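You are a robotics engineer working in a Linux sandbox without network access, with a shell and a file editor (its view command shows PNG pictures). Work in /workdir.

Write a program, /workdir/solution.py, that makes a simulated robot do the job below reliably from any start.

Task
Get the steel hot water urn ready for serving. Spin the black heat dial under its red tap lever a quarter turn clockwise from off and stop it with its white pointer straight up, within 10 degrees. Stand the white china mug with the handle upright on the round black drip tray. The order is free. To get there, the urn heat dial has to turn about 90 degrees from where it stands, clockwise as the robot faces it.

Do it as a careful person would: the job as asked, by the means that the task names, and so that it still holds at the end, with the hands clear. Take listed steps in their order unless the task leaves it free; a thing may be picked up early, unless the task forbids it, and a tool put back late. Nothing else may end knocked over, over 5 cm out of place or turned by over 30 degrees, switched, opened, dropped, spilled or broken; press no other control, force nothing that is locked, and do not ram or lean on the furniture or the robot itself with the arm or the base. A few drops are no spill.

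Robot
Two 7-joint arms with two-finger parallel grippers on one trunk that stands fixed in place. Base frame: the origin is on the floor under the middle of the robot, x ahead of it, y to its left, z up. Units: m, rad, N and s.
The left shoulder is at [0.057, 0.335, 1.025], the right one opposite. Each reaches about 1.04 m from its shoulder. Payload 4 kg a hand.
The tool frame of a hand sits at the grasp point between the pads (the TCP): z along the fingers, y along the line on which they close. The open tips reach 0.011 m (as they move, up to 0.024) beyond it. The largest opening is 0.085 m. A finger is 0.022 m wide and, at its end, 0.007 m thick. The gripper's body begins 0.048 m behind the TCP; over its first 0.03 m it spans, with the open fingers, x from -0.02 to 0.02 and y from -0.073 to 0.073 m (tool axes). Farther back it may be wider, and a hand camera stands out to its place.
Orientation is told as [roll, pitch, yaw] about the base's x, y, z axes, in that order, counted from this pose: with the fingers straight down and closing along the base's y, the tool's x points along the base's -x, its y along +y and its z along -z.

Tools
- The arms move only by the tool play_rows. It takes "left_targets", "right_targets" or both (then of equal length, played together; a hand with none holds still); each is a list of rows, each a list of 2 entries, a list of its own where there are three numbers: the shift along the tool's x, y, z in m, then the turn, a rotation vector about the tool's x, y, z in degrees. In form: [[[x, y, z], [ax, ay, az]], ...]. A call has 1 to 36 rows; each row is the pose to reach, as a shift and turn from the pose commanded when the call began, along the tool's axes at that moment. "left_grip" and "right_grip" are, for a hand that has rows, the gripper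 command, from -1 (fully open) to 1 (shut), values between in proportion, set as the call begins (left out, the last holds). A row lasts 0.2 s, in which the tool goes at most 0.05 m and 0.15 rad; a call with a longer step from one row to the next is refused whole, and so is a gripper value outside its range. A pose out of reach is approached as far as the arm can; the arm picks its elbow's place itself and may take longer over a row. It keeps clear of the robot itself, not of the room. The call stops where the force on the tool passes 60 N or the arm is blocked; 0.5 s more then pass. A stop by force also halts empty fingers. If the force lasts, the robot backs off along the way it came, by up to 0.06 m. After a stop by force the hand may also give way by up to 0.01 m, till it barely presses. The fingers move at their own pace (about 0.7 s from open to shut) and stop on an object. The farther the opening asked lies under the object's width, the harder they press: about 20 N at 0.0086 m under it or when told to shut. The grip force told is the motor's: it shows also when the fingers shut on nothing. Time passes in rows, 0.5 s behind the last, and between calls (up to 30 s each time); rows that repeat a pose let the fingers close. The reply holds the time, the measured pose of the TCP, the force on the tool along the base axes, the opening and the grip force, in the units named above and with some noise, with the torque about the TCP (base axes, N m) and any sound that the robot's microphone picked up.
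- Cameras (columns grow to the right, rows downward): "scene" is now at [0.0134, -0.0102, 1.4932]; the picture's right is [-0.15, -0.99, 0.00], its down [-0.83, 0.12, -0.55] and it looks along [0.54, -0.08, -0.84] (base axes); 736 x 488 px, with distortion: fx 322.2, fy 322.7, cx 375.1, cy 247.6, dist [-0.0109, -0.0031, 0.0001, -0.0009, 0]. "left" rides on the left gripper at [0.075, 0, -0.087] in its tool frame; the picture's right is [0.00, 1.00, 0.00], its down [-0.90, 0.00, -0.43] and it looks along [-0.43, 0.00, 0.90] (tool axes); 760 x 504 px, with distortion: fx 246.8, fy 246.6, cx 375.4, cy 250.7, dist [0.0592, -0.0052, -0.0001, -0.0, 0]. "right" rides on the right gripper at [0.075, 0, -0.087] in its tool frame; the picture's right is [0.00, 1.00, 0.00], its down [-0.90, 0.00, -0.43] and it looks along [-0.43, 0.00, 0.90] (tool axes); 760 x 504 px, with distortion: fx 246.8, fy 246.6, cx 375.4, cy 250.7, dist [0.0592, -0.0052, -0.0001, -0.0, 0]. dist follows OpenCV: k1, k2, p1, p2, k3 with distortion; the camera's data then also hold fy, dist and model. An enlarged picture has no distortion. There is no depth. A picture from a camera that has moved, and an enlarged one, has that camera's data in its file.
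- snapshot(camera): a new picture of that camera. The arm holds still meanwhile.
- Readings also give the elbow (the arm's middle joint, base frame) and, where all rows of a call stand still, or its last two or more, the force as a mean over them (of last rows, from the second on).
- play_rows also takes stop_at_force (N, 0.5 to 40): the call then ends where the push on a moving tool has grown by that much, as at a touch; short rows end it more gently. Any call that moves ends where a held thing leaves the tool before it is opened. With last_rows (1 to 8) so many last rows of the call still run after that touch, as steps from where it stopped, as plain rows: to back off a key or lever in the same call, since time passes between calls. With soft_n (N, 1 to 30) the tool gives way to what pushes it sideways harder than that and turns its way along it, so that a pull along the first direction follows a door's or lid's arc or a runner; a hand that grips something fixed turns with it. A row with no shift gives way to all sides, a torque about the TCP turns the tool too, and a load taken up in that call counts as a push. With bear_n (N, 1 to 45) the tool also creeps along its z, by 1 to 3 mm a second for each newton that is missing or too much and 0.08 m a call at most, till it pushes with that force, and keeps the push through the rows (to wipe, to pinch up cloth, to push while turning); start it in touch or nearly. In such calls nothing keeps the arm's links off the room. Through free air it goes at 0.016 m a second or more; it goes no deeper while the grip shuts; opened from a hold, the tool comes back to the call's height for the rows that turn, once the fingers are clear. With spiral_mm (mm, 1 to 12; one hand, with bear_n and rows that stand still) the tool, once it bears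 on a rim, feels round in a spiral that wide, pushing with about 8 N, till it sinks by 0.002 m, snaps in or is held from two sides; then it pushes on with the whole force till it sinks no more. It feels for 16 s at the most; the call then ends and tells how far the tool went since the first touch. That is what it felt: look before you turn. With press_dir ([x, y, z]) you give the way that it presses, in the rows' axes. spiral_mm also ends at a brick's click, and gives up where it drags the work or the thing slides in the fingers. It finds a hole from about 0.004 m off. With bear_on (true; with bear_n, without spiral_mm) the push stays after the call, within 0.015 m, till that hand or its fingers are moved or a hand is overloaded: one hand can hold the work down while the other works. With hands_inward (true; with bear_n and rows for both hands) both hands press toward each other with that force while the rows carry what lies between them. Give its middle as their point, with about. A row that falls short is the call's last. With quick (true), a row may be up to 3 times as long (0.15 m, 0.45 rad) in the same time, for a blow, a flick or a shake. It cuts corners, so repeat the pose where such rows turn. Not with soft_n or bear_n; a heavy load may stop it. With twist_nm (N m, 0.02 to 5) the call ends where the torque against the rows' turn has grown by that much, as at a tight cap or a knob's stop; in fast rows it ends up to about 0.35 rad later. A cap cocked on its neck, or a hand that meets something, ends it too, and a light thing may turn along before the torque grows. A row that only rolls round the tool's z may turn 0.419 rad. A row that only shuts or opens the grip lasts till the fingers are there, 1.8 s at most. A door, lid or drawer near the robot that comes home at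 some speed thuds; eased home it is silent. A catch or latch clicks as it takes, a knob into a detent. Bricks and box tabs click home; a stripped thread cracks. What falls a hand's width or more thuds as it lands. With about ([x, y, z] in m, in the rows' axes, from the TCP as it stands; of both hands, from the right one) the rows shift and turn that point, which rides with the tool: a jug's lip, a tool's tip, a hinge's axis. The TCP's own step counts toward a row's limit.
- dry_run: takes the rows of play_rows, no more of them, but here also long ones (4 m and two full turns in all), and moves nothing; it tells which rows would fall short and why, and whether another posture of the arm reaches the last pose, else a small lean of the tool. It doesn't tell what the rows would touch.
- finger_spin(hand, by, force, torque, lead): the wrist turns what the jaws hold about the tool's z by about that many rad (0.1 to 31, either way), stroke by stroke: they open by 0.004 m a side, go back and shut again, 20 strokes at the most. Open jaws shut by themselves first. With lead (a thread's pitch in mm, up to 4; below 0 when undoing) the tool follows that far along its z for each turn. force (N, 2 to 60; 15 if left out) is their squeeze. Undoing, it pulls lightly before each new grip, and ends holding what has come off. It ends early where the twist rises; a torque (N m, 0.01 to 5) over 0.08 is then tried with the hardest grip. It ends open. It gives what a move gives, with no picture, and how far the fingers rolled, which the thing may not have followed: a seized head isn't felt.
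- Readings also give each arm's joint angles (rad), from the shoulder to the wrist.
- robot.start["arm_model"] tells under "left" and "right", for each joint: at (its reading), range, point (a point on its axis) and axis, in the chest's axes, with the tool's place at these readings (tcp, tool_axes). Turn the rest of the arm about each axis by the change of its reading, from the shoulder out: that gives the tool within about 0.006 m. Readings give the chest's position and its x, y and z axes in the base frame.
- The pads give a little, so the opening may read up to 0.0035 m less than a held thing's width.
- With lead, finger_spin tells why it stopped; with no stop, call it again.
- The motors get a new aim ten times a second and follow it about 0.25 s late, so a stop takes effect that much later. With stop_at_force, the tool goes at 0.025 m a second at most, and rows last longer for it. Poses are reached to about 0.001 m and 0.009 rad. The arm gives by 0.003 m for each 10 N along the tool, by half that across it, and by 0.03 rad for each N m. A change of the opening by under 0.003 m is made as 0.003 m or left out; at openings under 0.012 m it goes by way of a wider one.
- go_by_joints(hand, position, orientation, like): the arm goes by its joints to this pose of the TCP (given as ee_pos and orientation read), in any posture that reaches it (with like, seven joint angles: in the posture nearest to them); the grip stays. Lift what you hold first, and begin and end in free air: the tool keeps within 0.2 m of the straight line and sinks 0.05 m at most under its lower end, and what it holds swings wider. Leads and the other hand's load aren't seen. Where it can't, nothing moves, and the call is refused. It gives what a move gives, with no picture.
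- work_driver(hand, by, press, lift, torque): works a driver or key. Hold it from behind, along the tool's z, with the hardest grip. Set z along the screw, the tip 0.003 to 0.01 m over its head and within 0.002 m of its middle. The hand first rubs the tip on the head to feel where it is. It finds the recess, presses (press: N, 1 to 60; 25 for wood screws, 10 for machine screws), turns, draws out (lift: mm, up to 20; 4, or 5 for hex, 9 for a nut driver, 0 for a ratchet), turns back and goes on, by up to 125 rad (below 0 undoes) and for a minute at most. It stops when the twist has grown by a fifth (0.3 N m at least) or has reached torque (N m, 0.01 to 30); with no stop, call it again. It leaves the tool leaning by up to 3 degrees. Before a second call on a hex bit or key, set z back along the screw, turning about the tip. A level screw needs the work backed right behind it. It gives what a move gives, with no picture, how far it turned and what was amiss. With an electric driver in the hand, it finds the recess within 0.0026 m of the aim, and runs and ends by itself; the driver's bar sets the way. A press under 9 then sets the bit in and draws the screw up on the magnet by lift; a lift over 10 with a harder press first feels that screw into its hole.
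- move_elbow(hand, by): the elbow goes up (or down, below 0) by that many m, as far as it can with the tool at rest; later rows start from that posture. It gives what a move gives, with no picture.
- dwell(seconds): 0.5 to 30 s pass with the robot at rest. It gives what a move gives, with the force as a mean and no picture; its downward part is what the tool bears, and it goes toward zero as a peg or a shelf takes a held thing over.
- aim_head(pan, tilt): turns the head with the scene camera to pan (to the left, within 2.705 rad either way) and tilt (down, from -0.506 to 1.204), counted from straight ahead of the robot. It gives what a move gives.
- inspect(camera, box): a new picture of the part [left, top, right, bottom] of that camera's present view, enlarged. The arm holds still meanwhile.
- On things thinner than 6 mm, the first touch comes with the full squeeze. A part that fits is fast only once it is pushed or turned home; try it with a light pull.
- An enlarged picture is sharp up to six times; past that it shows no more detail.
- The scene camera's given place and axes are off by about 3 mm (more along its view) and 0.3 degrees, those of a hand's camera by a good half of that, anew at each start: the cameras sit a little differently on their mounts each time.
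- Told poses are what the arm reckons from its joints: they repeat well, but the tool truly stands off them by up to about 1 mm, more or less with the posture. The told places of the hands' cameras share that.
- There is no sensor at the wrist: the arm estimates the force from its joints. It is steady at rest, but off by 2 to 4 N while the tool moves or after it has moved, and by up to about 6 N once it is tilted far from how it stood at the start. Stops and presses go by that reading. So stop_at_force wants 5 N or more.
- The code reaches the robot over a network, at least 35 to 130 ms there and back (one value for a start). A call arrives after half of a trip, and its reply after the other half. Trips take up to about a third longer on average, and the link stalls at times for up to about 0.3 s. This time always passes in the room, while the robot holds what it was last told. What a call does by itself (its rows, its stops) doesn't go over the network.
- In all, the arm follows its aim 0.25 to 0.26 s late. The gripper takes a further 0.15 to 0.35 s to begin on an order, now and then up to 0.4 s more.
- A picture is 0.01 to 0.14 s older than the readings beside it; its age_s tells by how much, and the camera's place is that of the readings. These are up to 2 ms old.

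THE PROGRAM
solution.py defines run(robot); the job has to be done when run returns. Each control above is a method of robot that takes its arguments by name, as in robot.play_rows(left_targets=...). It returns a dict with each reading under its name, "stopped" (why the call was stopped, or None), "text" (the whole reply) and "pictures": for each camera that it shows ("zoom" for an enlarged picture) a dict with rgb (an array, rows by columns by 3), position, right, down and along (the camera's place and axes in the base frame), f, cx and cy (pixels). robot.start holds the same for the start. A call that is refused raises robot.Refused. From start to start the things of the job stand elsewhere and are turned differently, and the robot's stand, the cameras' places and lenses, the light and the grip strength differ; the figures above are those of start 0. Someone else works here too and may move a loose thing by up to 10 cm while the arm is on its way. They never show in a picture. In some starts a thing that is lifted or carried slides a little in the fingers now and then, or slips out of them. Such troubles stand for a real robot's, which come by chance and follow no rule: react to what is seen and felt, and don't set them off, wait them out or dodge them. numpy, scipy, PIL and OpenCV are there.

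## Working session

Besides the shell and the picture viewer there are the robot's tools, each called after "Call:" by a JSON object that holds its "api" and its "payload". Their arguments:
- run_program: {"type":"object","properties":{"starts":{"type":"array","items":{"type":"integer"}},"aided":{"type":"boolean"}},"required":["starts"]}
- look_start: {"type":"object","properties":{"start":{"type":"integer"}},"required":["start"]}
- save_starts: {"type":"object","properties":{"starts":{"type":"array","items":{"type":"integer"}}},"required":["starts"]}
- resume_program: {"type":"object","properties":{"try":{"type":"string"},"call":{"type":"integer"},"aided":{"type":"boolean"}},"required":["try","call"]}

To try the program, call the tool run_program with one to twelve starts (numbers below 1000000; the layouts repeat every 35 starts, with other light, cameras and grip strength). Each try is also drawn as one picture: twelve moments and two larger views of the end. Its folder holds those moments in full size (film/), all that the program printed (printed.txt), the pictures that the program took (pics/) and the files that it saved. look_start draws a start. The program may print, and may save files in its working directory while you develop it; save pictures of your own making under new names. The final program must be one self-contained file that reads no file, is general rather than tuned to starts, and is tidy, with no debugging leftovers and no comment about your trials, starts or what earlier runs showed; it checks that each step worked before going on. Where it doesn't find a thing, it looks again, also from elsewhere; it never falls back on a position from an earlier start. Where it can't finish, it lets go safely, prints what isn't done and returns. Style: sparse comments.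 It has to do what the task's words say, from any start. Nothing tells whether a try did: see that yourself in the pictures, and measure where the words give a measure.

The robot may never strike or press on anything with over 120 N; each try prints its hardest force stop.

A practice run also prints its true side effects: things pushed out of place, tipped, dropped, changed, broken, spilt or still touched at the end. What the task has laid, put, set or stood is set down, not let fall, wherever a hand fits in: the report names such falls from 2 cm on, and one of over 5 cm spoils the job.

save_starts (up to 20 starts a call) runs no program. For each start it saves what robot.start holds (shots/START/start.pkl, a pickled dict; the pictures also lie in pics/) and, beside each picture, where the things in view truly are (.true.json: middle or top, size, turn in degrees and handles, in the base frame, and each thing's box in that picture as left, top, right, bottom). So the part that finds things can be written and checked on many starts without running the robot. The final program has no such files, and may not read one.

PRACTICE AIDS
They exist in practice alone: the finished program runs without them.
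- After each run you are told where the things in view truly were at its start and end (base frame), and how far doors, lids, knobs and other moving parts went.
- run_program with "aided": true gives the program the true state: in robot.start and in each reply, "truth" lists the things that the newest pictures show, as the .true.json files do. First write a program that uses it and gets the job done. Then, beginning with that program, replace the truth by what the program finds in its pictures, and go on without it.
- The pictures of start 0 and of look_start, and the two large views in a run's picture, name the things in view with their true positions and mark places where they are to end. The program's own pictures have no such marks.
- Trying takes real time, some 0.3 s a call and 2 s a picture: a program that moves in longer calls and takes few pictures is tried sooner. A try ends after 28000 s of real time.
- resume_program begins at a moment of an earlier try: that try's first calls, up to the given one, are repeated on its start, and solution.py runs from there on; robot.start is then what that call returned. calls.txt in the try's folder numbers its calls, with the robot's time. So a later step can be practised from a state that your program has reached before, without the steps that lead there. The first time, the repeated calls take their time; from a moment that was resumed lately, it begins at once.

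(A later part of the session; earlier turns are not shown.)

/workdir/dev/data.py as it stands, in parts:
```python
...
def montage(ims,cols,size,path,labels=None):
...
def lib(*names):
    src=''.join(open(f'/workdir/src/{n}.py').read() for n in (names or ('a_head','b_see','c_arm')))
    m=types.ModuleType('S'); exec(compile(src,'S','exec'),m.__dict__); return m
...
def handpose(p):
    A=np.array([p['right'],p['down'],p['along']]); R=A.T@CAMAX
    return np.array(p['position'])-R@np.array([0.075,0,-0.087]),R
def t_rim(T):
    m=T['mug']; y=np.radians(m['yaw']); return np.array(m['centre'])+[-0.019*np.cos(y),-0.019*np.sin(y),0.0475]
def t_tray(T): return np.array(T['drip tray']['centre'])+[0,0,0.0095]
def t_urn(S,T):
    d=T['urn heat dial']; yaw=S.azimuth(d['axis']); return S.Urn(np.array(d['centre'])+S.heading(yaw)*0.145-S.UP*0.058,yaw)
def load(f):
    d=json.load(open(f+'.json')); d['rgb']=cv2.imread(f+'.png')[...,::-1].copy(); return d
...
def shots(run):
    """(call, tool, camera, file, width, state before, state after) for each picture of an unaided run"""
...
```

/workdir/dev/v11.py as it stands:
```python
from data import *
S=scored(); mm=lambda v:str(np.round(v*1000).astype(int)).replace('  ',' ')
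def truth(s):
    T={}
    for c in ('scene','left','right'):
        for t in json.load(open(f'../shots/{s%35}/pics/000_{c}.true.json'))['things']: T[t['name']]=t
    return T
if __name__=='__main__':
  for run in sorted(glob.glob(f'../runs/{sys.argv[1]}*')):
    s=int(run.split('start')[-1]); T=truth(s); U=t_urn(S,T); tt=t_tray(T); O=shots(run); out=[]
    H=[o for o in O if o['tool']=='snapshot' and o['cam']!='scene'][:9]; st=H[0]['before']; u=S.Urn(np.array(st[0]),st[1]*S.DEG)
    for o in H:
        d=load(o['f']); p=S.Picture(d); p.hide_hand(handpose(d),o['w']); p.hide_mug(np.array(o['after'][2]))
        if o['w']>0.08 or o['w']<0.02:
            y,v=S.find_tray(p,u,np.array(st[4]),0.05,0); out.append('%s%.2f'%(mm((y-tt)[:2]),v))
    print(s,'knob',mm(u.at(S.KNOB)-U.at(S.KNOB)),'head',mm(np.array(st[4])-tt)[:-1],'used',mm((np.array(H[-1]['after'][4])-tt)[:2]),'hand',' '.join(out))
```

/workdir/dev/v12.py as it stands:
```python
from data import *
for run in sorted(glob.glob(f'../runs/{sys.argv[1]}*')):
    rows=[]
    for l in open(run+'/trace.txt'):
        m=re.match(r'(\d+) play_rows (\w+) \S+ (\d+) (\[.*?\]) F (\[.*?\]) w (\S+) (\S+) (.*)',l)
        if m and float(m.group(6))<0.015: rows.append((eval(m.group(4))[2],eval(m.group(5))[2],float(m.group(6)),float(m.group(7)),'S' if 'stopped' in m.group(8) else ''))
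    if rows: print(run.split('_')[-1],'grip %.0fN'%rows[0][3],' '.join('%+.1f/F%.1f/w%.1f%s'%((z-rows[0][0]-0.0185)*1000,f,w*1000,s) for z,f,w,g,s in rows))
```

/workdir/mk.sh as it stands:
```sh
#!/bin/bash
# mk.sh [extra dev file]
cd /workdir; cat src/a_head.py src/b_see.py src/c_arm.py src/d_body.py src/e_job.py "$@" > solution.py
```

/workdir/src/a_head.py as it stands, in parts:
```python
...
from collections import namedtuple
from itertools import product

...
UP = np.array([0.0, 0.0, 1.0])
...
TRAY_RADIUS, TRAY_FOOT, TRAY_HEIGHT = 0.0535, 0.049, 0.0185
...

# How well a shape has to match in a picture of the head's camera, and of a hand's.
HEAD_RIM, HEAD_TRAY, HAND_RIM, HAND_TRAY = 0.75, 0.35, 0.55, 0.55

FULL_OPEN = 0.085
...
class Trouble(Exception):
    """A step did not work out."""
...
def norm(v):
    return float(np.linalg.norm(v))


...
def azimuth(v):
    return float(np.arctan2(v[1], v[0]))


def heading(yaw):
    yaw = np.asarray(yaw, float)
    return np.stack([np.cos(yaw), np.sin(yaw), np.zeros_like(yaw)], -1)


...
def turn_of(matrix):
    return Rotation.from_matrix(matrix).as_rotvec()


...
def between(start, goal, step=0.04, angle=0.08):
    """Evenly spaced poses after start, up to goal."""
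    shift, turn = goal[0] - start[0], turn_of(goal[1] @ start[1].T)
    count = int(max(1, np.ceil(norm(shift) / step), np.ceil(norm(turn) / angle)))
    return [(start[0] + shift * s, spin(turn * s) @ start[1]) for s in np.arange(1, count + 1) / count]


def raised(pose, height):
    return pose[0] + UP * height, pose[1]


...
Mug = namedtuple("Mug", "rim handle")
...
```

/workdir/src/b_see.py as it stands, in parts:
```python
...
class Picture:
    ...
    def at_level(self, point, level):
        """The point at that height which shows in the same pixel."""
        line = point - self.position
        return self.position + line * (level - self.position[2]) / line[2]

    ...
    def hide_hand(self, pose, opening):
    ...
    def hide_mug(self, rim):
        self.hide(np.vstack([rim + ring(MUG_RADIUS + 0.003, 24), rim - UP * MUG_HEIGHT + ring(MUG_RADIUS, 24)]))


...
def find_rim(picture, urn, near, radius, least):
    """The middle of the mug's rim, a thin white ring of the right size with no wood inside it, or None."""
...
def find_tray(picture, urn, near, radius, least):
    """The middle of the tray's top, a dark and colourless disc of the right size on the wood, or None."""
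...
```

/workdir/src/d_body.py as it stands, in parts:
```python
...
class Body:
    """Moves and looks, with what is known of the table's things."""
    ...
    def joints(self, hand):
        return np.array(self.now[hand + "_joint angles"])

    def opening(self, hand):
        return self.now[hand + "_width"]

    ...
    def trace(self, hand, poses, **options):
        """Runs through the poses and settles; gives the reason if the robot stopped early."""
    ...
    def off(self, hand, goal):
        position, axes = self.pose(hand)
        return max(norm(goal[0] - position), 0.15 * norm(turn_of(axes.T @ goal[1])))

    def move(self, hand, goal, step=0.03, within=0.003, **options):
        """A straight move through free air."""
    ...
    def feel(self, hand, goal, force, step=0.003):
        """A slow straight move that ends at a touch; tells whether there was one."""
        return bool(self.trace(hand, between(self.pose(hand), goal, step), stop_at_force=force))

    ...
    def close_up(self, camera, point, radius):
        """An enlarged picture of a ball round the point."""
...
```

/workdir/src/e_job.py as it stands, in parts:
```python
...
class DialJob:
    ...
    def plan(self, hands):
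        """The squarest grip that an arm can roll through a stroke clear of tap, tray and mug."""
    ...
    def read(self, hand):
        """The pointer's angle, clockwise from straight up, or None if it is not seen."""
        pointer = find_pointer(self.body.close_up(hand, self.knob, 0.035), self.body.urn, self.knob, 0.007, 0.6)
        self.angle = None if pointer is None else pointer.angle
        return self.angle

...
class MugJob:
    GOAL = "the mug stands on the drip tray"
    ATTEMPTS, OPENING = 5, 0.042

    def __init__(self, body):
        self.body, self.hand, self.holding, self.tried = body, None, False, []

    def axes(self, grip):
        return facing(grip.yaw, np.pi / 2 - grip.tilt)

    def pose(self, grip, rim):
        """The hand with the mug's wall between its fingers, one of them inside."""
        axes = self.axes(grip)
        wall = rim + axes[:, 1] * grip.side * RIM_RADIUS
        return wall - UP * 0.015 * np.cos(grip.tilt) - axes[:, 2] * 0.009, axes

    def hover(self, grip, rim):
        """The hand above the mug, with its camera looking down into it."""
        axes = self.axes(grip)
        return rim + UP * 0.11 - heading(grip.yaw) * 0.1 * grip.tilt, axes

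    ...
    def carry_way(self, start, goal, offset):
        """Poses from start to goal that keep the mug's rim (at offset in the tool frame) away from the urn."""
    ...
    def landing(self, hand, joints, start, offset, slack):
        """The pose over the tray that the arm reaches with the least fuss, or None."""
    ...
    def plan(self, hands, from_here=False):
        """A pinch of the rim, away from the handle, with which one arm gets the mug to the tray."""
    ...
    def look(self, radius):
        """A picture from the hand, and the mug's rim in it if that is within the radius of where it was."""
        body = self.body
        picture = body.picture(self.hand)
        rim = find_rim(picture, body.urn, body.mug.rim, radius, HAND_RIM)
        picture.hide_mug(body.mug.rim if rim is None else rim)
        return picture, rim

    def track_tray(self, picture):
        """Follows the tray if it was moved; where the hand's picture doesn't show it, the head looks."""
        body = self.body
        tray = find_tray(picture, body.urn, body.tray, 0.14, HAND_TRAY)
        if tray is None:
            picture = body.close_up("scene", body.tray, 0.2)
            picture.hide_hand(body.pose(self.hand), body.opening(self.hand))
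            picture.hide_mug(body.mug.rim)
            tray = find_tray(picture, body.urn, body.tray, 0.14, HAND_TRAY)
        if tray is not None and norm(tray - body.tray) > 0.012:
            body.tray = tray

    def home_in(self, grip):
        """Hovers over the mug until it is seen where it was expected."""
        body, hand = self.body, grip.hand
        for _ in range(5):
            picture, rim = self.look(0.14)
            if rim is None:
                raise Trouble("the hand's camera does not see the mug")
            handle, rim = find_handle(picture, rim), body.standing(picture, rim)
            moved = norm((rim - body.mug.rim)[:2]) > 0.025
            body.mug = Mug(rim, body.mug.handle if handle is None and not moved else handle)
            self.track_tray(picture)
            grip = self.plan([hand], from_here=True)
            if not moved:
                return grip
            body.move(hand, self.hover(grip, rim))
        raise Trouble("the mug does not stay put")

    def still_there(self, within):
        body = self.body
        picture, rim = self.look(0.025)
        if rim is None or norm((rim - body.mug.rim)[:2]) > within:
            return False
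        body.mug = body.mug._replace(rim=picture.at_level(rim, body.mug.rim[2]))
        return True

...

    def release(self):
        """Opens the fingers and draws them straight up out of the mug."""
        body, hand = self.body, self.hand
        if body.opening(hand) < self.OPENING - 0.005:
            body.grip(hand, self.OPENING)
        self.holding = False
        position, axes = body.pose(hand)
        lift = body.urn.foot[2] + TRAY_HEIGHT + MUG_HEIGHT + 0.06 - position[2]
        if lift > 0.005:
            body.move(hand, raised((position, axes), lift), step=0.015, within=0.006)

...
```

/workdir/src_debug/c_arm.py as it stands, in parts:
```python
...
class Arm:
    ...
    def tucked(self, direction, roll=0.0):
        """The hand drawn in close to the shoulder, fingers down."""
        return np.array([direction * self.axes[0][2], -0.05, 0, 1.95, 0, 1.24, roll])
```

View /workdir/pics/b.png

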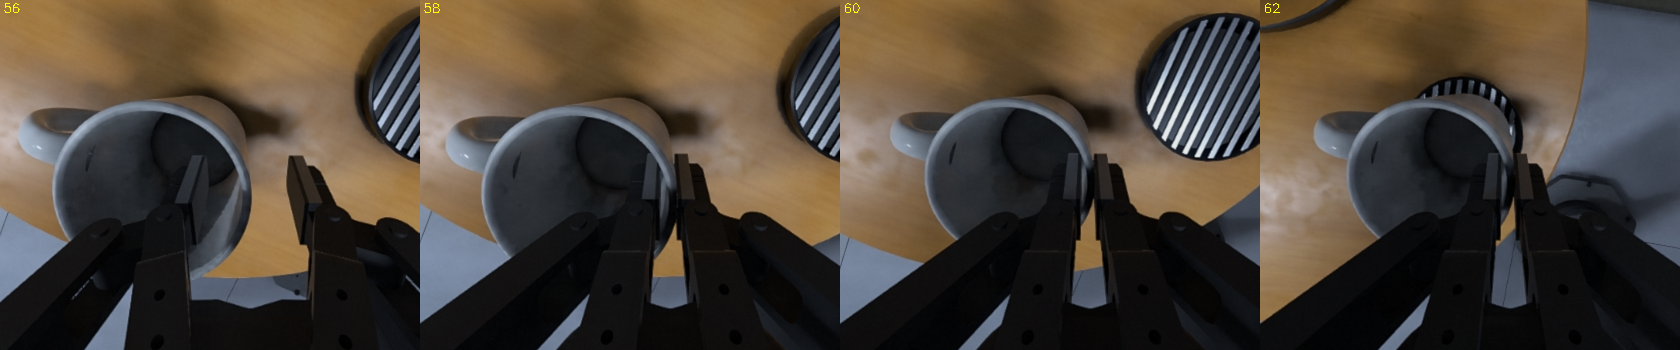

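```bash
cd /workdir/dev && cat > v13.py <<'EOF'
from data import *
for run in sorted(glob.glob(f'../runs/{sys.argv[1]}*')):
    out=[];first=None
    for o in shots(run):
        if o['tool']=='snapshot' and o['cam']!='scene':
            if o['w']>0.02:
                if first is not None: out.append('|')
                first=None; continue
            d=json.load(open(o['f']+'.json')); P,R=handpose(d); rel=np.array(o['after'][2])-P
            if first is None: first=R.T@rel; out.append('z%+.0f'%((o['after'][2][2]-o['before'][2][2])*1000))
            else: e=(rel-R@first)*1000; out.append('%.0f(%.0f)'%(e[2],np.hypot(*e[:2])))
    print(run.split('_')[-1],' '.join(out))
EOF
python3 v13.py 012
```

```text
start11 z+7 -2(1)
start12 
start14 z+6 -1(0) -1(1)
start15 z+0 -2(1) -1(0)
start16 z-4 -7(4) -8(5) -7(4)
start19 z-4 0(0) -3(2)
start20 z-1 -0(0) 1(1)
start21 z-2 0(0) 1(1)
start4 z+4 0(0) -1(0)
start6 z+2 -15(2) -18(2)
start7 z-0 -1(0) -0(0)
start9 z+1 -0(0) -2(0)
```

```bash
cd /workdir && python3 - <<'EOF'
p='src/e_job.py'; s=open(p).read()
s=s.replace('''    ATTEMPTS, OPENING = 5, 0.042

    def __init__(self, body):
        self.body, self.hand, self.holding, self.tried = body, None, False, []
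''','''    ATTEMPTS, OPENING, FLOAT = 6, 0.042, 0.017

    def __init__(self, body):
        self.body, self.hand, self.holding = body, None, False
        self.tried, self.fresh_grips = [], 2
''')
s=s.replace("return wall - UP * 0.015 * np.cos(grip.tilt) - axes[:, 2] * 0.009, axes","return wall - UP * 0.023 * np.cos(grip.tilt) - axes[:, 2] * 0.009, axes")
s=s.replace('''        rim = find_rim(picture, body.urn, body.mug.rim, radius, HAND_RIM)
''','''        rim = find_rim(picture, body.urn, body.mug.rim, radius, HAND_RIM if radius > 0.03 else KNOWN_RIM)
''')
old=s[s.index('    def track_tray(self'):s.index('    def home_in(self')]
s=s.replace(old,'''    def track_tray(self, picture):
        """Refines the tray's place from close by, and follows it if it was moved."""
        body = self.body
        tray = find_tray(picture, body.urn, body.tray, 0.14, HAND_TRAY)
        close = tray is not None and norm((tray - picture.position)[:2]) < 0.15
        if tray is None:
            picture = body.close_up("scene", body.tray, 0.2)
            picture.hide_hand(body.pose(self.hand), body.opening(self.hand))
            picture.hide_mug(body.mug.rim)
            tray = find_tray(picture, body.urn, body.tray, 0.14, HAND_TRAY)
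        if close or (tray is not None and norm(tray - body.tray) > 0.02):
            body.tray = tray

''')
s=s.replace('''            self.track_tray(picture)
            grip = self.plan([hand], from_here=True)
''','''            self.tried = [] if moved else self.tried
            self.track_tray(picture)
            grip = self.plan([hand], from_here=True)
''')
old=s[s.index('    def still_there(self'):s.index('    def release(self):')]
s=s.replace(old,'''    def still_there(self):
        body = self.body
        picture, rim = self.look(0.025)
        if rim is None or norm((rim - body.mug.rim)[:2]) > 0.008:
            return False
        body.mug = body.mug._replace(rim=picture.at_level(rim, body.mug.rim[2]))
        return True

    def pick(self, grip):
        body, hand = self.body, grip.hand
        for _ in range(4):
            grip = self.home_in(grip)
            above = raised(self.pose(grip, body.mug.rim), 0.06)
            if norm(turn_of(above[1].T @ body.pose(hand)[1])) > 0.3:
                body.move(hand, self.hover(grip, body.mug.rim))
            body.move(hand, above, within=0.002, opening=self.OPENING)
            if self.still_there():
                pose = self.pose(grip, body.mug.rim)
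                body.feel(hand, pose, 7, step=0.005)
                if body.off(hand, pose) < 0.005 and self.still_there():
                    body.grip(hand, 0)
                    self.holding = True
                    if self.held():
                        return
            self.tried.append(azimuth(above[1][:, 1] * grip.side))
            self.release()
            body.move(hand, self.hover(grip, body.mug.rim), opening=FULL_OPEN)
        raise Trouble("the fingers do not get hold of the mug")

    def held(self):
        return self.holding and 0.0012 < self.body.opening(self.hand) < 0.016

    def watch(self):
        """Yields, from one picture after another, the rim's place in the tool frame and how far it has sunk."""
        body, hand, error = self.body, self.hand, None
        position, axes = body.pose(hand)
        offset = first = axes.T @ (body.mug.rim - position)
        while self.held():
            position, axes = body.pose(hand)
            body.mug = body.mug._replace(rim=position + axes @ offset)
            picture, rim = self.look(0.02)
            if error is None:
                # The mug still stands at its known height, which tells the camera's error in depth.
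                error = 0.0 if rim is None else rim[2] - body.mug.rim[2]
            if rim is not None:
                body.mug = body.mug._replace(rim=picture.at_level(rim, rim[2] - error))
                offset = axes.T @ (body.mug.rim - position)
            self.track_tray(picture)
            yield offset, (axes @ (first - offset))[2]
        raise Trouble("the mug slipped out of the fingers")

    def carry(self):
        """Takes the mug in short stages, low over the table, to the tray and sets it down."""
        body, hand = self.body, self.hand
        for offset, sunk in islice(self.watch(), 16):
            here, rim = body.pose(hand), body.mug.rim
            distance = norm((rim - body.tray)[:2])
            if sunk > 0.012 and distance > 0.105 and self.fresh_grips:
                self.fresh_grips -= 1
                raise Trouble("the mug slid in the fingers and needs a fresh grip")
            goal = self.landing(hand, body.joints(hand), here, offset, 0.2)
            if goal is None:
                raise Trouble("the arm does not reach the tray with the mug")
            if distance < 0.005 and self.lower(raised(goal, -0.01 - max(sunk, 0))):
                return
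            halt = max((stage for stage in (0.11, 0.055) if distance > stage + 0.025), default=-1)
            height = self.FLOAT - (TRAY_HEIGHT if halt > 0.1 else 0)
            lift = self.goal()[2] + height - rim[2]
            way = between(body.pose(hand), raised(here, lift), 0.006)
            if lift < 0.008:
                way += [pose for pose in self.carry_way(way[-1], raised(goal, height), offset)
                        if norm((pose[0] + pose[1] @ offset - body.tray)[:2]) > halt]
            body.trace(hand, way)
        raise Trouble("the mug does not get to the tray")

    def lower(self, lowest):
        """Lowers the mug until it bears twice at the same height; tells whether it met something."""
        body, hand, height = self.body, self.hand, np.inf
        for force in (5, 6, 8, 10):
            if not body.feel(hand, lowest, force, step=0.0018):
                return False
            before, height = height, body.pose(hand)[0][2]
            if not self.held() or before - height < 0.002:
                break
        return True

''')
open(p,'w').write(s)
p='src/a_head.py'; s=open(p).read()
s=s.replace('''# How well a shape has to match in a picture of the head's camera, and of a hand's.
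HEAD_RIM, HEAD_TRAY, HAND_RIM, HAND_TRAY = 0.75, 0.35, 0.55, 0.55
''','''# How well a shape has to match in the head's picture, in a hand's, and where its place is known.
HEAD_RIM, HEAD_TRAY, HAND_RIM, HAND_TRAY, KNOWN_RIM = 0.75, 0.35, 0.6, 0.55, 0.36
''').replace("from itertools import product","from itertools import islice, product")
open(p,'w').write(s)
EOF
./mk.sh dev/spy.py && python3 -c "import solution"; cat dev/t4.py
```

```text
import sys,pickle,json,time; sys.path.insert(0,'.')
import solution as S, numpy as np
from solution import *
np.set_printoptions(precision=3,suppress=True)
class Fake: pass
for s in range(35):
    st=pickle.load(open(f'shots/{s}/start.pkl','rb')); S.TRUE.clear()
    for c in ('scene','left','right'):
        for t in json.load(open(f'shots/{s}/pics/000_{c}.true.json'))['things']: S.TRUE[t['name']]=t
    f=Fake(); f.start=st; b=Body(f); b.now=dict(st)
    for h in HANDS: b.now[h+'_joint angles']=b.arms[h].tucked(1.4*b.arms[h].outward,1.5)
    b.urn=t_urn(); b.mug=t_mug(); b.tray=t_tray()
    t=time.time(); d=DialJob(b); g=d.plan(HANDS); t1=time.time()-t
    gap=min(gap_to(placed(hand_balls(.046,False),d.pose(g,p*g.sweep)),b.urn.foot[2]+TRAY_HEIGHT,b.obstacles()) for p in(0,.5,1))
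    q=b.arms[g.hand].posture(d.stand_off(g,g.asides[0])); 
    t=time.time(); m=MugJob(b); mg=m.plan(HANDS); t2=time.time()-t
    q2=b.arms[mg.hand].posture(m.hover(mg,b.mug.rim))
    print(s,g.hand,g.asides,np.degrees(g[1:5]),round(gap,4),round(b.tuck_for(g.hand,q)[1],3),'|',mg.hand,np.degrees(mg[1:3]),mg.side,round(b.tuck_for(mg.hand,q2)[1],3),round(t1,2),round(t2,2))
```

```bash
cd /workdir/dev && cat > t6.py <<'EOF'
from data import *
from v11 import truth
import time
S=lib('a_head','b_see','c_arm','d_body','e_job'); rng=np.random.default_rng(int(sys.argv[1]))
class Fake: pass
for s in range(35):
    st=pickle.load(open(f'../shots/{s}/start.pkl','rb')); T=truth(s)
    f=Fake(); f.start=st; b=S.Body(f)
    for h in S.HANDS: b.now[h+'_joint angles']=b.arms[h].tucked(1.4*b.arms[h].outward,1.5)
    b.urn=t_urn(S,T); b.tray=t_tray(T); out=[]
    for k in range(5):
        rim=t_rim(T); yaw=np.radians(T['mug']['yaw'])
        if k==4: rim=b.tray+S.UP*0.095+S.heading(rng.uniform(0,6.28))*0.02; yaw=rng.uniform(0,6.28)
        elif k:
            while True:
                r=rim+S.heading(rng.uniform(0,6.28))*rng.uniform(0.06,0.1); yaw=rng.uniform(0,6.28)
                if S.norm((r-b.urn.foot)[:2])>0.22 and S.norm((r-b.tray)[:2])>0.11: rim=r; break
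        b.mug=S.Mug(rim,yaw); t=time.time()
        try: g=S.MugJob(b).plan(S.HANDS); out.append('%s%d%+d'%(g.hand[0],round(g.tilt/S.DEG),g.side)+('(%.0fs)'%(time.time()-t) if time.time()-t>2 else ''))
        except S.Trouble: out.append('FAIL%s(%.0fs)'%(np.round(b.urn.axes@(rim-b.urn.foot),2)[:2],time.time()-t))
    print(s,' '.join(out),end=' | ')
EOF
time python3 t6.py 0
```

```text
0 l15-1 l15+1 l15-1 l15-1 l15-1 | 1 l25+1 l25+1 l25+1 l25-1 l25+1 | 2 l15+1 l15-1 r25-1 l15-1 l15+1 | 3 l15-1 l15+1 l15-1 l15+1 l15+1 | 4 l15+1 r15+1 l15-1 l15+1 l15-1 | 5 l15+1 l15+1 l15-1 l15+1 r15+1 | 6 l15+1 l15-1 r15+1 r15-1 r15+1 | 7 l15+1 l15-1 l15-1 l15+1 l15+1 | 8 r15-1 l15-1 r15-1 l15-1 r15-1 | 9 r15-1 l15-1 l15+1 r15-1 l15-1 | 10 l15+1 l25+1 l25+1 l15+1 l15+1 | 11 l15-1 l15-1 r15+1 r15-1 l15-1 | 12 l15+1 l15+1 l15+1 l15-1 r15+1 | 13 l15+1 l15+1 l15+1 l15+1 l15-1 | 14 l15-1 l35+1 l15-1 l15+1 l15+1 | 15 l15+1 l15-1 l15-1 l15+1 l15-1 | 16 l15-1 l15-1 l15+1 l15+1 l15-1 | 17 l15+1 l15+1 l15+1 l15-1 r15-1 | 18 l15-1 l15-1 l15+1 l15+1 l15-1 | 19 l15-1 l15-1 l15+1 l15-1 l15-1 | 20 l15-1 l15+1 l15+1 l15-1 l15+1 | 21 l15+1 l15-1 r15+1 r15-1 r15+1 | 22 r15-1 r15-1 r15-1 l15-1 l15+1 | 23 r15+1 l15+1 l15-1 l15-1 l15+1 | 24 r15-1 r15-1 l15-1 l15-1 l15+1 | 25 l15+1 l15+1 r15+1 l15-1 r15-1 | 26 r15-1 r15-1 l15-1 l15-1 l15+1 | 27 l15+1 l15+1 l15-1 l15+1 r15-1 | 28 l15-1 l15-1 l15+1 l15+1 r15-1 | 29 l15-1 l15+1 l15-1 l15-1 l15-1 | 30 l15-1 l15-1 l15-1 l15-1 l15-1 | 31 l15+1 l15+1 l15+1 l15-1 l15+1 | 32 l15+1 l25-1 l15+1 l15+1 l15-1 | 33 l15-1 l15+1 l15+1 l15+1 l15-1 | 34 l15+1 l15-1 l15-1 l15-1 l15-1 | 
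real	0m13.264s
user	0m13.074s
sys	0m0.189s
```

Call:
{"api": "run_program", "payload": {"starts": [12,6,16,19,23,24]}}

```text
start 12: the program ran to its end; ended at 149 s after 81 calls; force stops 0; side effects: none; picture: runs/013_start12/film.png
truly, at the start (base frame, m): urn heat dial middle [0.735, -0.055, 0.768], turned to 0.0 degrees (shut 0.0, open 180.0); mug middle [0.705, 0.302, 0.757], turned 133.0 degrees; urn drip grid top [0.593, -0.027, 0.728], turned 160.0 degrees; urn tap lever middle [0.704, -0.067, 0.908], turned to 0.0 degrees (shut 0.0, open 60.0); drip tray middle [0.587, -0.021, 0.719], turned -135.0 degrees; urn lid middle [0.871, -0.006, 1.071], turned -70.0 degrees; hot water urn middle [0.844, -0.015, 0.877], turned -70.0 degrees
truly, at the end (base frame, m): urn heat dial middle [0.735, -0.055, 0.768], turned to 90.1 degrees (shut 0.0, open 180.0); mug middle [0.583, -0.002, 0.775], turned 101.0 degrees
truly, parts that move: urn heat dial turns from 0 (shut) to 180 (open) degrees: 0 at the start, 0 to 90.1 on the way, 90.1 at the end; urn tap lever turns from 0 (shut) to 60 (open) degrees: 0 at the start, 0 to 0 on the way, 0 at the end
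Done: the heat dial's pointer stands straight up
Done: the mug stands on the drip tray

start 6: the program ran to its end; ended at 142 s after 81 calls; force stops 0; side effects: none; picture: runs/013_start6/film.png
truly, at the start (base frame, m): urn heat dial middle [0.771, -0.09, 0.768], turned to 0.0 degrees (shut 0.0, open 180.0); mug middle [0.655, 0.136, 0.757], turned 48.0 degrees; urn drip grid top [0.628, -0.062, 0.728], turned 160.0 degrees; urn tap lever middle [0.739, -0.102, 0.908], turned to 0.0 degrees (shut 0.0, open 60.0); drip tray middle [0.622, -0.056, 0.719], turned -135.0 degrees; urn cord middle [0.794, -0.316, 0.618]; urn plug middle [0.734, -0.451, 0.62], turned -135.0 degrees; urn lid middle [0.907, -0.041, 1.071], turned -70.0 degrees
truly, at the end (base frame, m): urn heat dial middle [0.771, -0.09, 0.768], turned to 90.0 degrees (shut 0.0, open 180.0); mug middle [0.637, -0.049, 0.775], turned 35.0 degrees; urn drip grid top [0.628, -0.062, 0.728], turned 160.0 degrees
truly, parts that move: urn heat dial turns from 0 (shut) to 180 (open) degrees: 0 at the start, 0 to 90 on the way, 90 at the end; urn tap lever turns from 0 (shut) to 60 (open) degrees: 0 at the start, 0 to 0 on the way, 0 at the end
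Done: the heat dial's pointer stands straight up
Done: the mug stands on the drip tray

start 16: the program ran to its end; ended at 206 s after 127 calls; force stops 0; side effects: none; picture: runs/013_start16/film.png
truly, at the start (base frame, m): urn heat dial middle [0.771, -0.161, 0.768], turned to 0.0 degrees (shut 0.0, open 180.0); mug middle [0.636, 0.141, 0.757], turned -169.0 degrees; urn drip grid top [0.628, -0.133, 0.728], turned 160.0 degrees; urn tap lever middle [0.739, -0.172, 0.908], turned to 0.0 degrees (shut 0.0, open 60.0); drip tray middle [0.622, -0.127, 0.719], turned -135.0 degrees; urn lid middle [0.907, -0.112, 1.071], turned -70.0 degrees
truly, at the end (base frame, m): urn heat dial middle [0.771, -0.161, 0.768], turned to 89.5 degrees (shut 0.0, open 180.0); mug middle [0.61, -0.127, 0.775], turned -176.0 degrees
truly, parts that move: urn heat dial turns from 0 (shut) to 180 (open) degrees: 0 at the start, 0 to 89.5 on the way, 89.5 at the end; urn tap lever turns from 0 (shut) to 60 (open) degrees: 0 at the start, 0 to 0 on the way, 0 at the end
Trouble: the mug did not end in the middle of the tray
Done: the heat dial's pointer stands straight up
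Done: the mug stands on the drip tray

start 19: the program ran to its end; ended at 144 s after 81 calls; force stops 0; side effects: none; picture: runs/013_start19/film.png
truly, at the start (base frame, m): urn heat dial middle [0.771, -0.02, 0.768], turned to 0.0 degrees (shut 0.0, open 180.0); mug middle [0.628, 0.184, 0.757], turned -129.0 degrees; urn drip grid top [0.628, 0.009, 0.728], turned 160.0 degrees; urn tap lever middle [0.739, -0.031, 0.908], turned to 0.0 degrees (shut 0.0, open 60.0); drip tray middle [0.622, 0.014, 0.719], turned -135.0 degrees; urn lid middle [0.907, 0.03, 1.071], turned -70.0 degrees
truly, at the end (base frame, m): urn heat dial middle [0.771, -0.02, 0.768], turned to 89.6 degrees (shut 0.0, open 180.0); mug middle [0.608, 0.005, 0.775], turned -145.0 degrees; urn drip grid top [0.628, 0.009, 0.728], turned 160.0 degrees
truly, parts that move: urn heat dial turns from 0 (shut) to 180 (open) degrees: 0 at the start, 0 to 89.6 on the way, 89.6 at the end; urn tap lever turns from 0 (shut) to 60 (open) degrees: 0 at the start, 0 to 0 on the way, 0 at the end
Done: the heat dial's pointer stands straight up
Done: the mug stands on the drip tray

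start 23: the program ran to its end; ended at 146 s after 83 calls; force stops 0; side effects: none; picture: runs/013_start23/film.png
truly, at the start (base frame, m): urn heat dial middle [0.771, -0.161, 0.768], turned to 0.0 degrees (shut 0.0, open 180.0); mug middle [0.616, 0.052, 0.757], turned 151.0 degrees; urn drip grid top [0.628, -0.133, 0.728], turned 160.0 degrees; urn tap lever middle [0.739, -0.172, 0.908], turned to 0.0 degrees (shut 0.0, open 60.0); drip tray middle [0.622, -0.127, 0.719], turned -135.0 degrees; urn lid middle [0.907, -0.112, 1.071], turned -70.0 degrees
truly, at the end (base frame, m): urn heat dial middle [0.771, -0.161, 0.768], turned to 90.4 degrees (shut 0.0, open 180.0); mug middle [0.612, -0.118, 0.775], turned 138.0 degrees; urn drip grid top [0.628, -0.133, 0.728], turned 160.0 degrees
truly, parts that move: urn heat dial turns from 0 (shut) to 180 (open) degrees: 0 at the start, 0 to 90.4 on the way, 90.4 at the end; urn tap lever turns from 0 (shut) to 60 (open) degrees: 0 at the start, 0 to 0 on the way, 0 at the end
Done: the heat dial's pointer stands straight up
Done: the mug stands on the drip tray

start 24: the program ran to its end; ended at 157 s after 87 calls; force stops 0; side effects: none; picture: runs/013_start24/film.png
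truly, at the start (base frame, m): urn heat dial middle [0.735, -0.055, 0.768], turned to 0.0 degrees (shut 0.0, open 180.0); mug middle [0.56, 0.163, 0.757], turned -23.0 degrees; urn drip grid top [0.593, -0.027, 0.728], turned 160.0 degrees; urn tap lever middle [0.704, -0.066, 0.908], turned to 0.0 degrees (shut 0.0, open 60.0); drip tray middle [0.587, -0.021, 0.719], turned -135.0 degrees; urn lid middle [0.871, -0.005, 1.071], turned -70.0 degrees; urn cord middle [0.758, -0.281, 0.618]; hot water urn middle [0.844, -0.015, 0.877], turned -70.0 degrees; urn plug middle [0.699, -0.416, 0.62], turned -135.0 degrees
truly, at the end (base frame, m): urn heat dial middle [0.735, -0.055, 0.768], turned to 87.8 degrees (shut 0.0, open 180.0); mug middle [0.603, -0.029, 0.775], turned -34.0 degrees; urn drip grid top [0.593, -0.026, 0.728], turned 160.0 degrees
truly, parts that move: urn heat dial turns from 0 (shut) to 180 (open) degrees: 0 at the start, 0 to 87.8 on the way, 87.8 at the end; urn tap lever turns from 0 (shut) to 60 (open) degrees: 0 at the start, 0 to 0 on the way, 0 at the end
Done: the heat dial's pointer stands straight up
Done: the mug stands on the drip tray
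```

```bash
cd /workdir/dev && python3 v12.py 013; python3 v13.py 013; python3 - <<'EOF'
import sys; sys.path.insert(0,'.')
from data import *
O=[o for o in shots('../runs/013_start16') if o['tool']=='snapshot' and o['cam']!='scene']
O=[o for o in O if o['w']<0.02]
print([(o['n'],o['after'][2]) for o in O])
montage([load(o['f'])['rgb'][120:470,230:650] for o in O[:8]],4,(420,350),'../pics/b.png',[o['n'] for o in O])
EOF
grep -A1 "inspect" ../runs/013_start16/trace.txt | grep "urn \[" | tail -6
```

```text
start12 grip 30N -18.5/F1.2/w7.6 -1.8/F-1.9/w7.6 -0.1/F-1.0/w7.6 +18.8/F-2.4/w7.6 +18.4/F-2.2/w7.6 +18.6/F-1.5/w7.6 -0.5/F0.7/w7.6S -0.1/F1.1/w7.6S
start16 grip 26N -18.5/F4.3/w7.6 -2.6/F-4.5/w7.6 +3.3/F-5.1/w6.5 +29.1/F-4.3/w6.5 +29.8/F-2.8/w6.5 +30.6/F-3.2/w6.5 +6.8/F-1.3/w6.5S +6.7/F-1.8/w6.5S -0.5/F0.5/w7.2 +16.0/F-3.3/w7.2 +12.9/F-2.4/w7.2 +16.2/F-3.2/w7.2 +2.1/F-0.8/w6.8S +2.0/F1.0/w6.8S
start19 grip 37N -18.5/F2.1/w7.2 -1.9/F-3.0/w7.2 -0.1/F-1.3/w7.2 +18.2/F-2.9/w7.2 +20.7/F-2.7/w7.2 +18.4/F-3.2/w7.2 +0.1/F-1.9/w7.2S -0.1/F-1.9/w7.2S
start23 grip 32N -18.5/F0.6/w7.5 -2.1/F-3.4/w7.2 -0.3/F-2.9/w7.2 +19.6/F-4.4/w7.2 +18.5/F-2.4/w7.2 +17.8/F-3.2/w7.2 +0.0/F0.2/w7.2S -0.5/F0.5/w7.2S
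start24 grip 22N -18.5/F-1.3/w7.7 -1.1/F-3.4/w7.7 -0.3/F-4.2/w7.7 +15.5/F-4.0/w7.0 +20.4/F-3.9/w7.0 +19.7/F-3.1/w7.0 +1.7/F-1.4/w7.0S +1.5/F-3.1/w7.0S
start6 grip 19N -18.5/F2.2/w7.6 -1.9/F-2.3/w7.6 -3.4/F-1.7/w7.6 +15.3/F-1.8/w7.6 +15.7/F-1.2/w7.6 +15.3/F-2.0/w7.6 +0.1/F0.7/w7.6S -0.6/F-1.0/w7.6S
start12 z+0 -1(1) -1(1) -1(1) -1(1) -0(1)
start16 z+0 -4(3) -12(7) -13(8) -13(8) -13(8) | z+0 4(3) 1(1) -0(0)
start19 z+0 -0(0) -1(1) -3(2) -1(1) -2(1)
start23 z+0 -0(0) -3(2) -1(0) -1(1) -0(0)
start24 z+0 -1(0) 1(1) -3(2) -3(2) -3(2)
start6 z+0 2(1) 2(2) 2(2) 2(1) 2(2)
[(65, [0.669, 0.0877, 0.8048]), (67, [0.6671, 0.0862, 0.8163]), (69, [0.6392, -0.0238, 0.8148]), (71, [0.6383, -0.0245, 0.8389]), (73, [0.6326, -0.0569, 0.8396]), (75, [0.6224, -0.1234, 0.8402]), (106, [0.6434, -0.1199, 0.8233]), (109, [0.6459, -0.1177, 0.8435]), (112, [0.6164, -0.1298, 0.8375]), (114, [0.6253, -0.1232, 0.8394])]
    urn [0.906, -0.1139, 0.7098] 19.4 rim [0.6485, 0.1413, 0.8048] None tray [0.6168, -0.1289, 0.7283]
    urn [0.906, -0.1139, 0.7098] 19.4 rim [0.6351, -0.1286, 0.8233] 198 tray [0.6183, -0.1289, 0.7283]
    urn [0.906, -0.1139, 0.7098] 19.4 rim [0.6344, -0.1289, 0.8233] 198 tray [0.6183, -0.1289, 0.7283]
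    urn [0.906, -0.1139, 0.7098] 19.4 rim [0.6352, -0.1288, 0.8233] 198 tray [0.618, -0.1286, 0.7283]
    urn [0.906, -0.1139, 0.7098] 19.4 rim [0.6346, -0.129, 0.8233] 198 tray [0.618, -0.1286, 0.7283]
    urn [0.906, -0.1139, 0.7098] 19.4 rim [0.6228, -0.1267, 0.8233] 198 tray [0.6205, -0.1274, 0.7283]
```

View /workdir/pics/b.png

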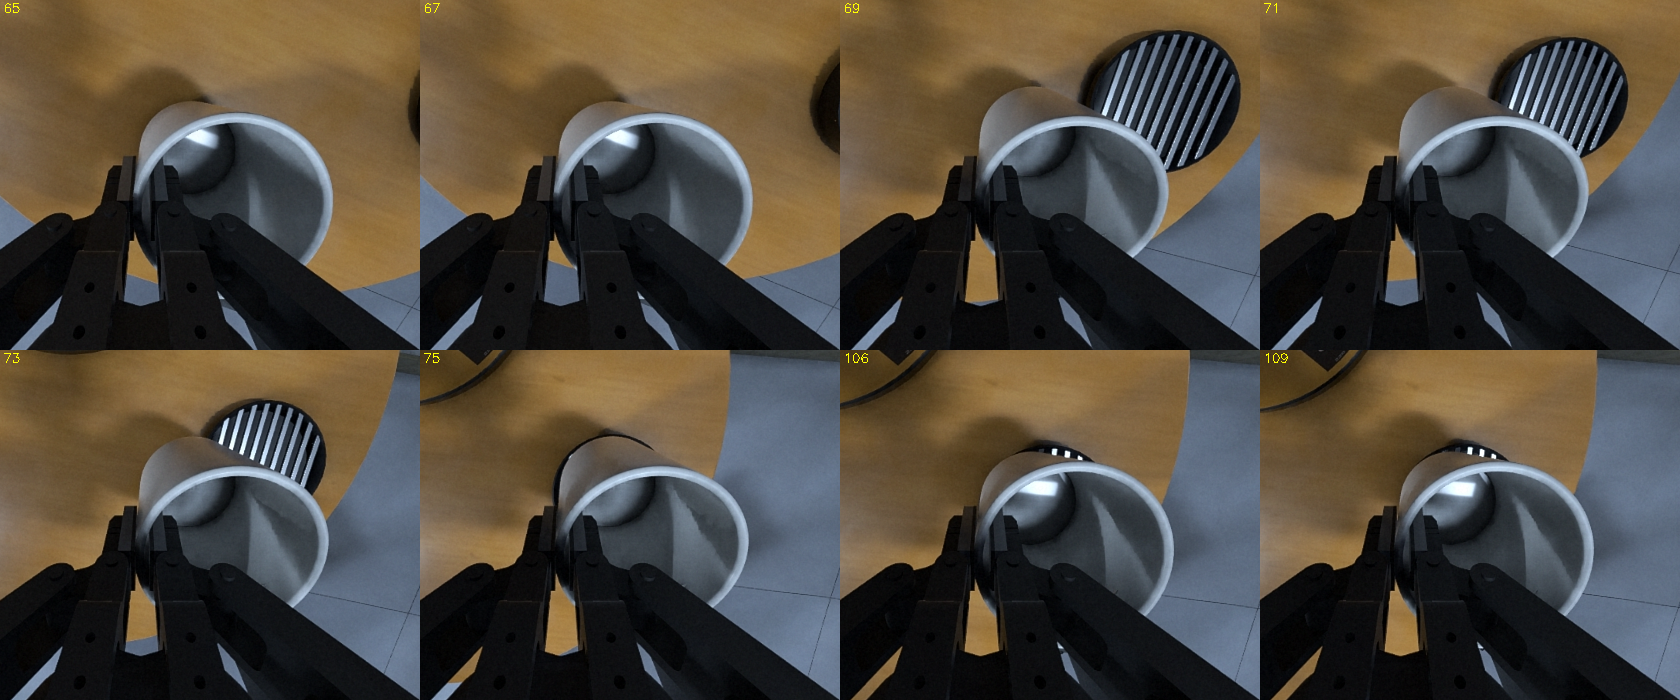

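```bash
cd /workdir && python3 - <<'EOF'
p='src/e_job.py'; s=open(p).read()
s=s.replace("if sunk > 0.012 and distance > 0.105 and","if sunk > 0.011 and distance > 0.115 and").replace("for stage in (0.11, 0.055)","for stage in (0.125, 0.055)")
open(p,'w').write(s)
EOF
cat > dev/faults.py <<'EOF'

# ---- practice only: injected faults
CNT={}
def _n(k): CNT[k]=CNT.get(k,0)+1; return CNT[k]
_fu,_fp,_nt,_watch=find_urn,find_pointer,note_things,MugJob.watch
def find_urn(p): return None if _n('urn')<=2 else _fu(p)
def find_pointer(*a):
    n=_n('ptr'); return None if n<=3 or n==7 else _fp(*a)
def note_things(body,picture,lr,lt):
    if CNT.get('ptr',0)>8 and not CNT.get('handsearch'):
        if lr==HEAD_RIM: return False
        r=_nt(body,picture,lr,lt); print('hand search',r,body.mug,body.tray)
        if r: _n('handsearch')
        return r
    return _nt(body,picture,lr,lt)
def watch(self):
    k=_n('carry')
    for i,(o,s) in enumerate(_watch(self)):
        if k==1 and i==2: s+=0.02
        if k==2 and i==1:
            self.body.grip(self.hand,0.03); self.body.grip(self.hand,0.025); print('dropped from',self.body.mug.rim)
        yield o,s
MugJob.watch=watch
EOF
./mk.sh dev/spy.py dev/faults.py && python3 -c "import solution"
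```

```text
(no output)
```

Call:
{"api": "run_program", "payload": {"starts": [5,36], "aided": true}}

```text
start 5: the program ran to its end; ended at 363 s after 202 calls; force stops 0; side effects: none; picture: runs/014_start5/film.png
truly, at the start (base frame, m): urn heat dial middle [0.735, -0.126, 0.768], turned to 0.0 degrees (shut 0.0, open 180.0); mug middle [0.616, 0.178, 0.757], turned 137.0 degrees; urn drip grid top [0.593, -0.097, 0.728], turned 160.0 degrees; urn tap lever middle [0.704, -0.137, 0.908], turned to 0.0 degrees (shut 0.0, open 60.0); drip tray middle [0.587, -0.092, 0.719], turned -135.0 degrees; urn lid middle [0.871, -0.076, 1.071], turned -70.0 degrees; hot water urn middle [0.844, -0.086, 0.877], turned -70.0 degrees
truly, at the end (base frame, m): urn heat dial middle [0.735, -0.126, 0.768], turned to 90.1 degrees (shut 0.0, open 180.0); mug middle [0.586, -0.077, 0.775], turned 101.0 degrees; urn drip grid top [0.593, -0.098, 0.728], turned 160.0 degrees
truly, parts that move: urn heat dial turns from 0 (shut) to 180 (open) degrees: 0 at the start, 0 to 90.1 on the way, 90.1 at the end; urn tap lever turns from 0 (shut) to 60 (open) degrees: 0 at the start, 0 to 0 on the way, 0 at the end; thermometer needle turns from -120 (shut) to 120 (open) degrees: -69.7 at the start, -69.7 to -59.2 on the way, -59.2 at the end
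Trouble: the dial's pointer is not to be seen
hand search False Mug(rim=array([0.62954659, 0.16806017, 0.80647141]), handle=None) None
hand search True Mug(rim=array([0.62954659, 0.16806017, 0.80647141]), handle=None) [ 0.58960855 -0.08313654  0.72997141]
Trouble: the mug slid in the fingers and needs a fresh grip
dropped from [0.61395066 0.05074814 0.84133549]
Trouble: the mug slipped out of the fingers
Trouble: the mug slid in the fingers and needs a fresh grip
Done: the heat dial's pointer stands straight up
Done: the mug stands on the drip tray

start 36: the program ran to its end; ended at 348 s after 187 calls; force stops 0; side effects: none; picture: runs/014_start36/film.png
truly, at the start (base frame, m): urn heat dial middle [0.431, -0.559, 0.768], turned to 0.0 degrees (shut 0.0, open 180.0); mug middle [0.549, -0.255, 0.757], turned 40.0 degrees; urn drip grid top [0.35, -0.438, 0.728], turned 115.0 degrees; urn tap lever middle [0.4, -0.545, 0.908], turned to 0.0 degrees (shut 0.0, open 60.0); thermometer needle middle [0.437, -0.554, 0.986], turned to -80.0 degrees (shut -120.0, open 120.0); drip tray middle [0.35, -0.43, 0.719], turned 180.0 degrees; urn lid middle [0.562, -0.62, 1.071], turned -115.0 degrees; hot water urn middle [0.536, -0.608, 0.877], turned -115.0 degrees; urn cord middle [0.287, -0.735, 0.618]
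truly, at the end (base frame, m): urn heat dial middle [0.431, -0.559, 0.768], turned to 90.3 degrees (shut 0.0, open 180.0); mug middle [0.365, -0.422, 0.775], turned 29.0 degrees; urn drip grid top [0.35, -0.438, 0.728], turned 115.0 degrees; urn tap lever middle [0.4, -0.545, 0.908], turned to 0.0 degrees (shut 0.0, open 60.0); drip tray middle [0.35, -0.43, 0.719], turned 180.0 degrees
truly, parts that move: urn heat dial turns from 0 (shut) to 180 (open) degrees: 0 at the start, 0 to 90.3 on the way, 90.3 at the end; urn tap lever turns from 0 (shut) to 60 (open) degrees: 0 at the start, 0 to 0 on the way, 0 at the end; thermometer needle turns from -120 (shut) to 120 (open) degrees: -80 at the start, -80 to -38.1 on the way, -38.1 at the end
Trouble: the dial's pointer is not to be seen
hand search False Mug(rim=array([ 0.53583765, -0.26797321,  0.80742693]), handle=np.float64(0.6806784082777885)) None
hand search True Mug(rim=array([ 0.53583765, -0.26797321,  0.80742693]), handle=np.float64(0.6806784082777885)) [ 0.35271685 -0.42947321  0.73092693]
Trouble: the mug slid in the fingers and needs a fresh grip
dropped from [ 0.44806113 -0.34247825  0.84143946]
Trouble: the mug slipped out of the fingers
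Done: the heat dial's pointer stands straight up
Done: the mug stands on the drip tray
```

```bash
cd /workdir/dev && python3 v12.py 014; python3 v13.py 014; python3 - <<'EOF'
import sys; sys.path.insert(0,'.')
from data import *
O=[o for o in shots('../runs/014_start5') if o['tool']=='snapshot' and o['cam']!='scene']
O=[o for o in O if o['w']<0.02]
print([o['n'] for o in O])
O=O[3:11]
montage([load(o['f'])['rgb'][100:470,130:650] for o in O],4,(420,300),'../pics/b.png',[o['n'] for o in O])
EOF
```

```text
start36 grip 45N -18.5/F0.9/w8.4 -2.4/F-6.0/w8.4 -0.5/F-3.2/w8.4 -18.8/F-3.1/w8.4S -18.9/F-1.9/w8.4S -19.3/F-0.8/w8.4 +16.1/F-4.1/w8.4 -18.3/F1.5/w8.4 +16.2/F-4.8/w8.4 +18.2/F-3.7/w8.4 +17.9/F-4.6/w8.4 +0.3/F-1.4/w8.4S +0.1/F0.1/w8.4S
start5 grip 45N -18.5/F0.4/w7.2 -2.6/F-5.5/w7.2 -0.7/F-4.2/w7.2 -18.0/F-2.8/w7.2S -17.6/F-3.0/w7.2S -19.3/F-0.3/w7.2 +16.4/F-5.0/w7.2 -19.3/F0.2/w7.2 +15.9/F-4.8/w6.8 -11.4/F-3.8/w6.8S -11.6/F-3.9/w6.8S -19.2/F0.2/w7.6 +16.3/F-4.4/w6.8 +32.2/F-4.3/w6.8 +32.3/F-4.4/w6.8 +31.5/F-4.2/w6.8 +12.2/F-2.9/w6.8S +12.0/F-2.8/w6.8S
start36 z+0 -1(1) -0(0) | z+0 -1(1) | z+0 -0(0) -0(0) 1(1)
start5 z+0 -1(0) -3(1) | z+0 -1(0) | z+0 -12(6) | z+0 -16(3) -15(3) -15(3) -15(3)
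[103, 105, 107, 130, 132, 156, 158, 181, 183, 185, 187, 189]
```

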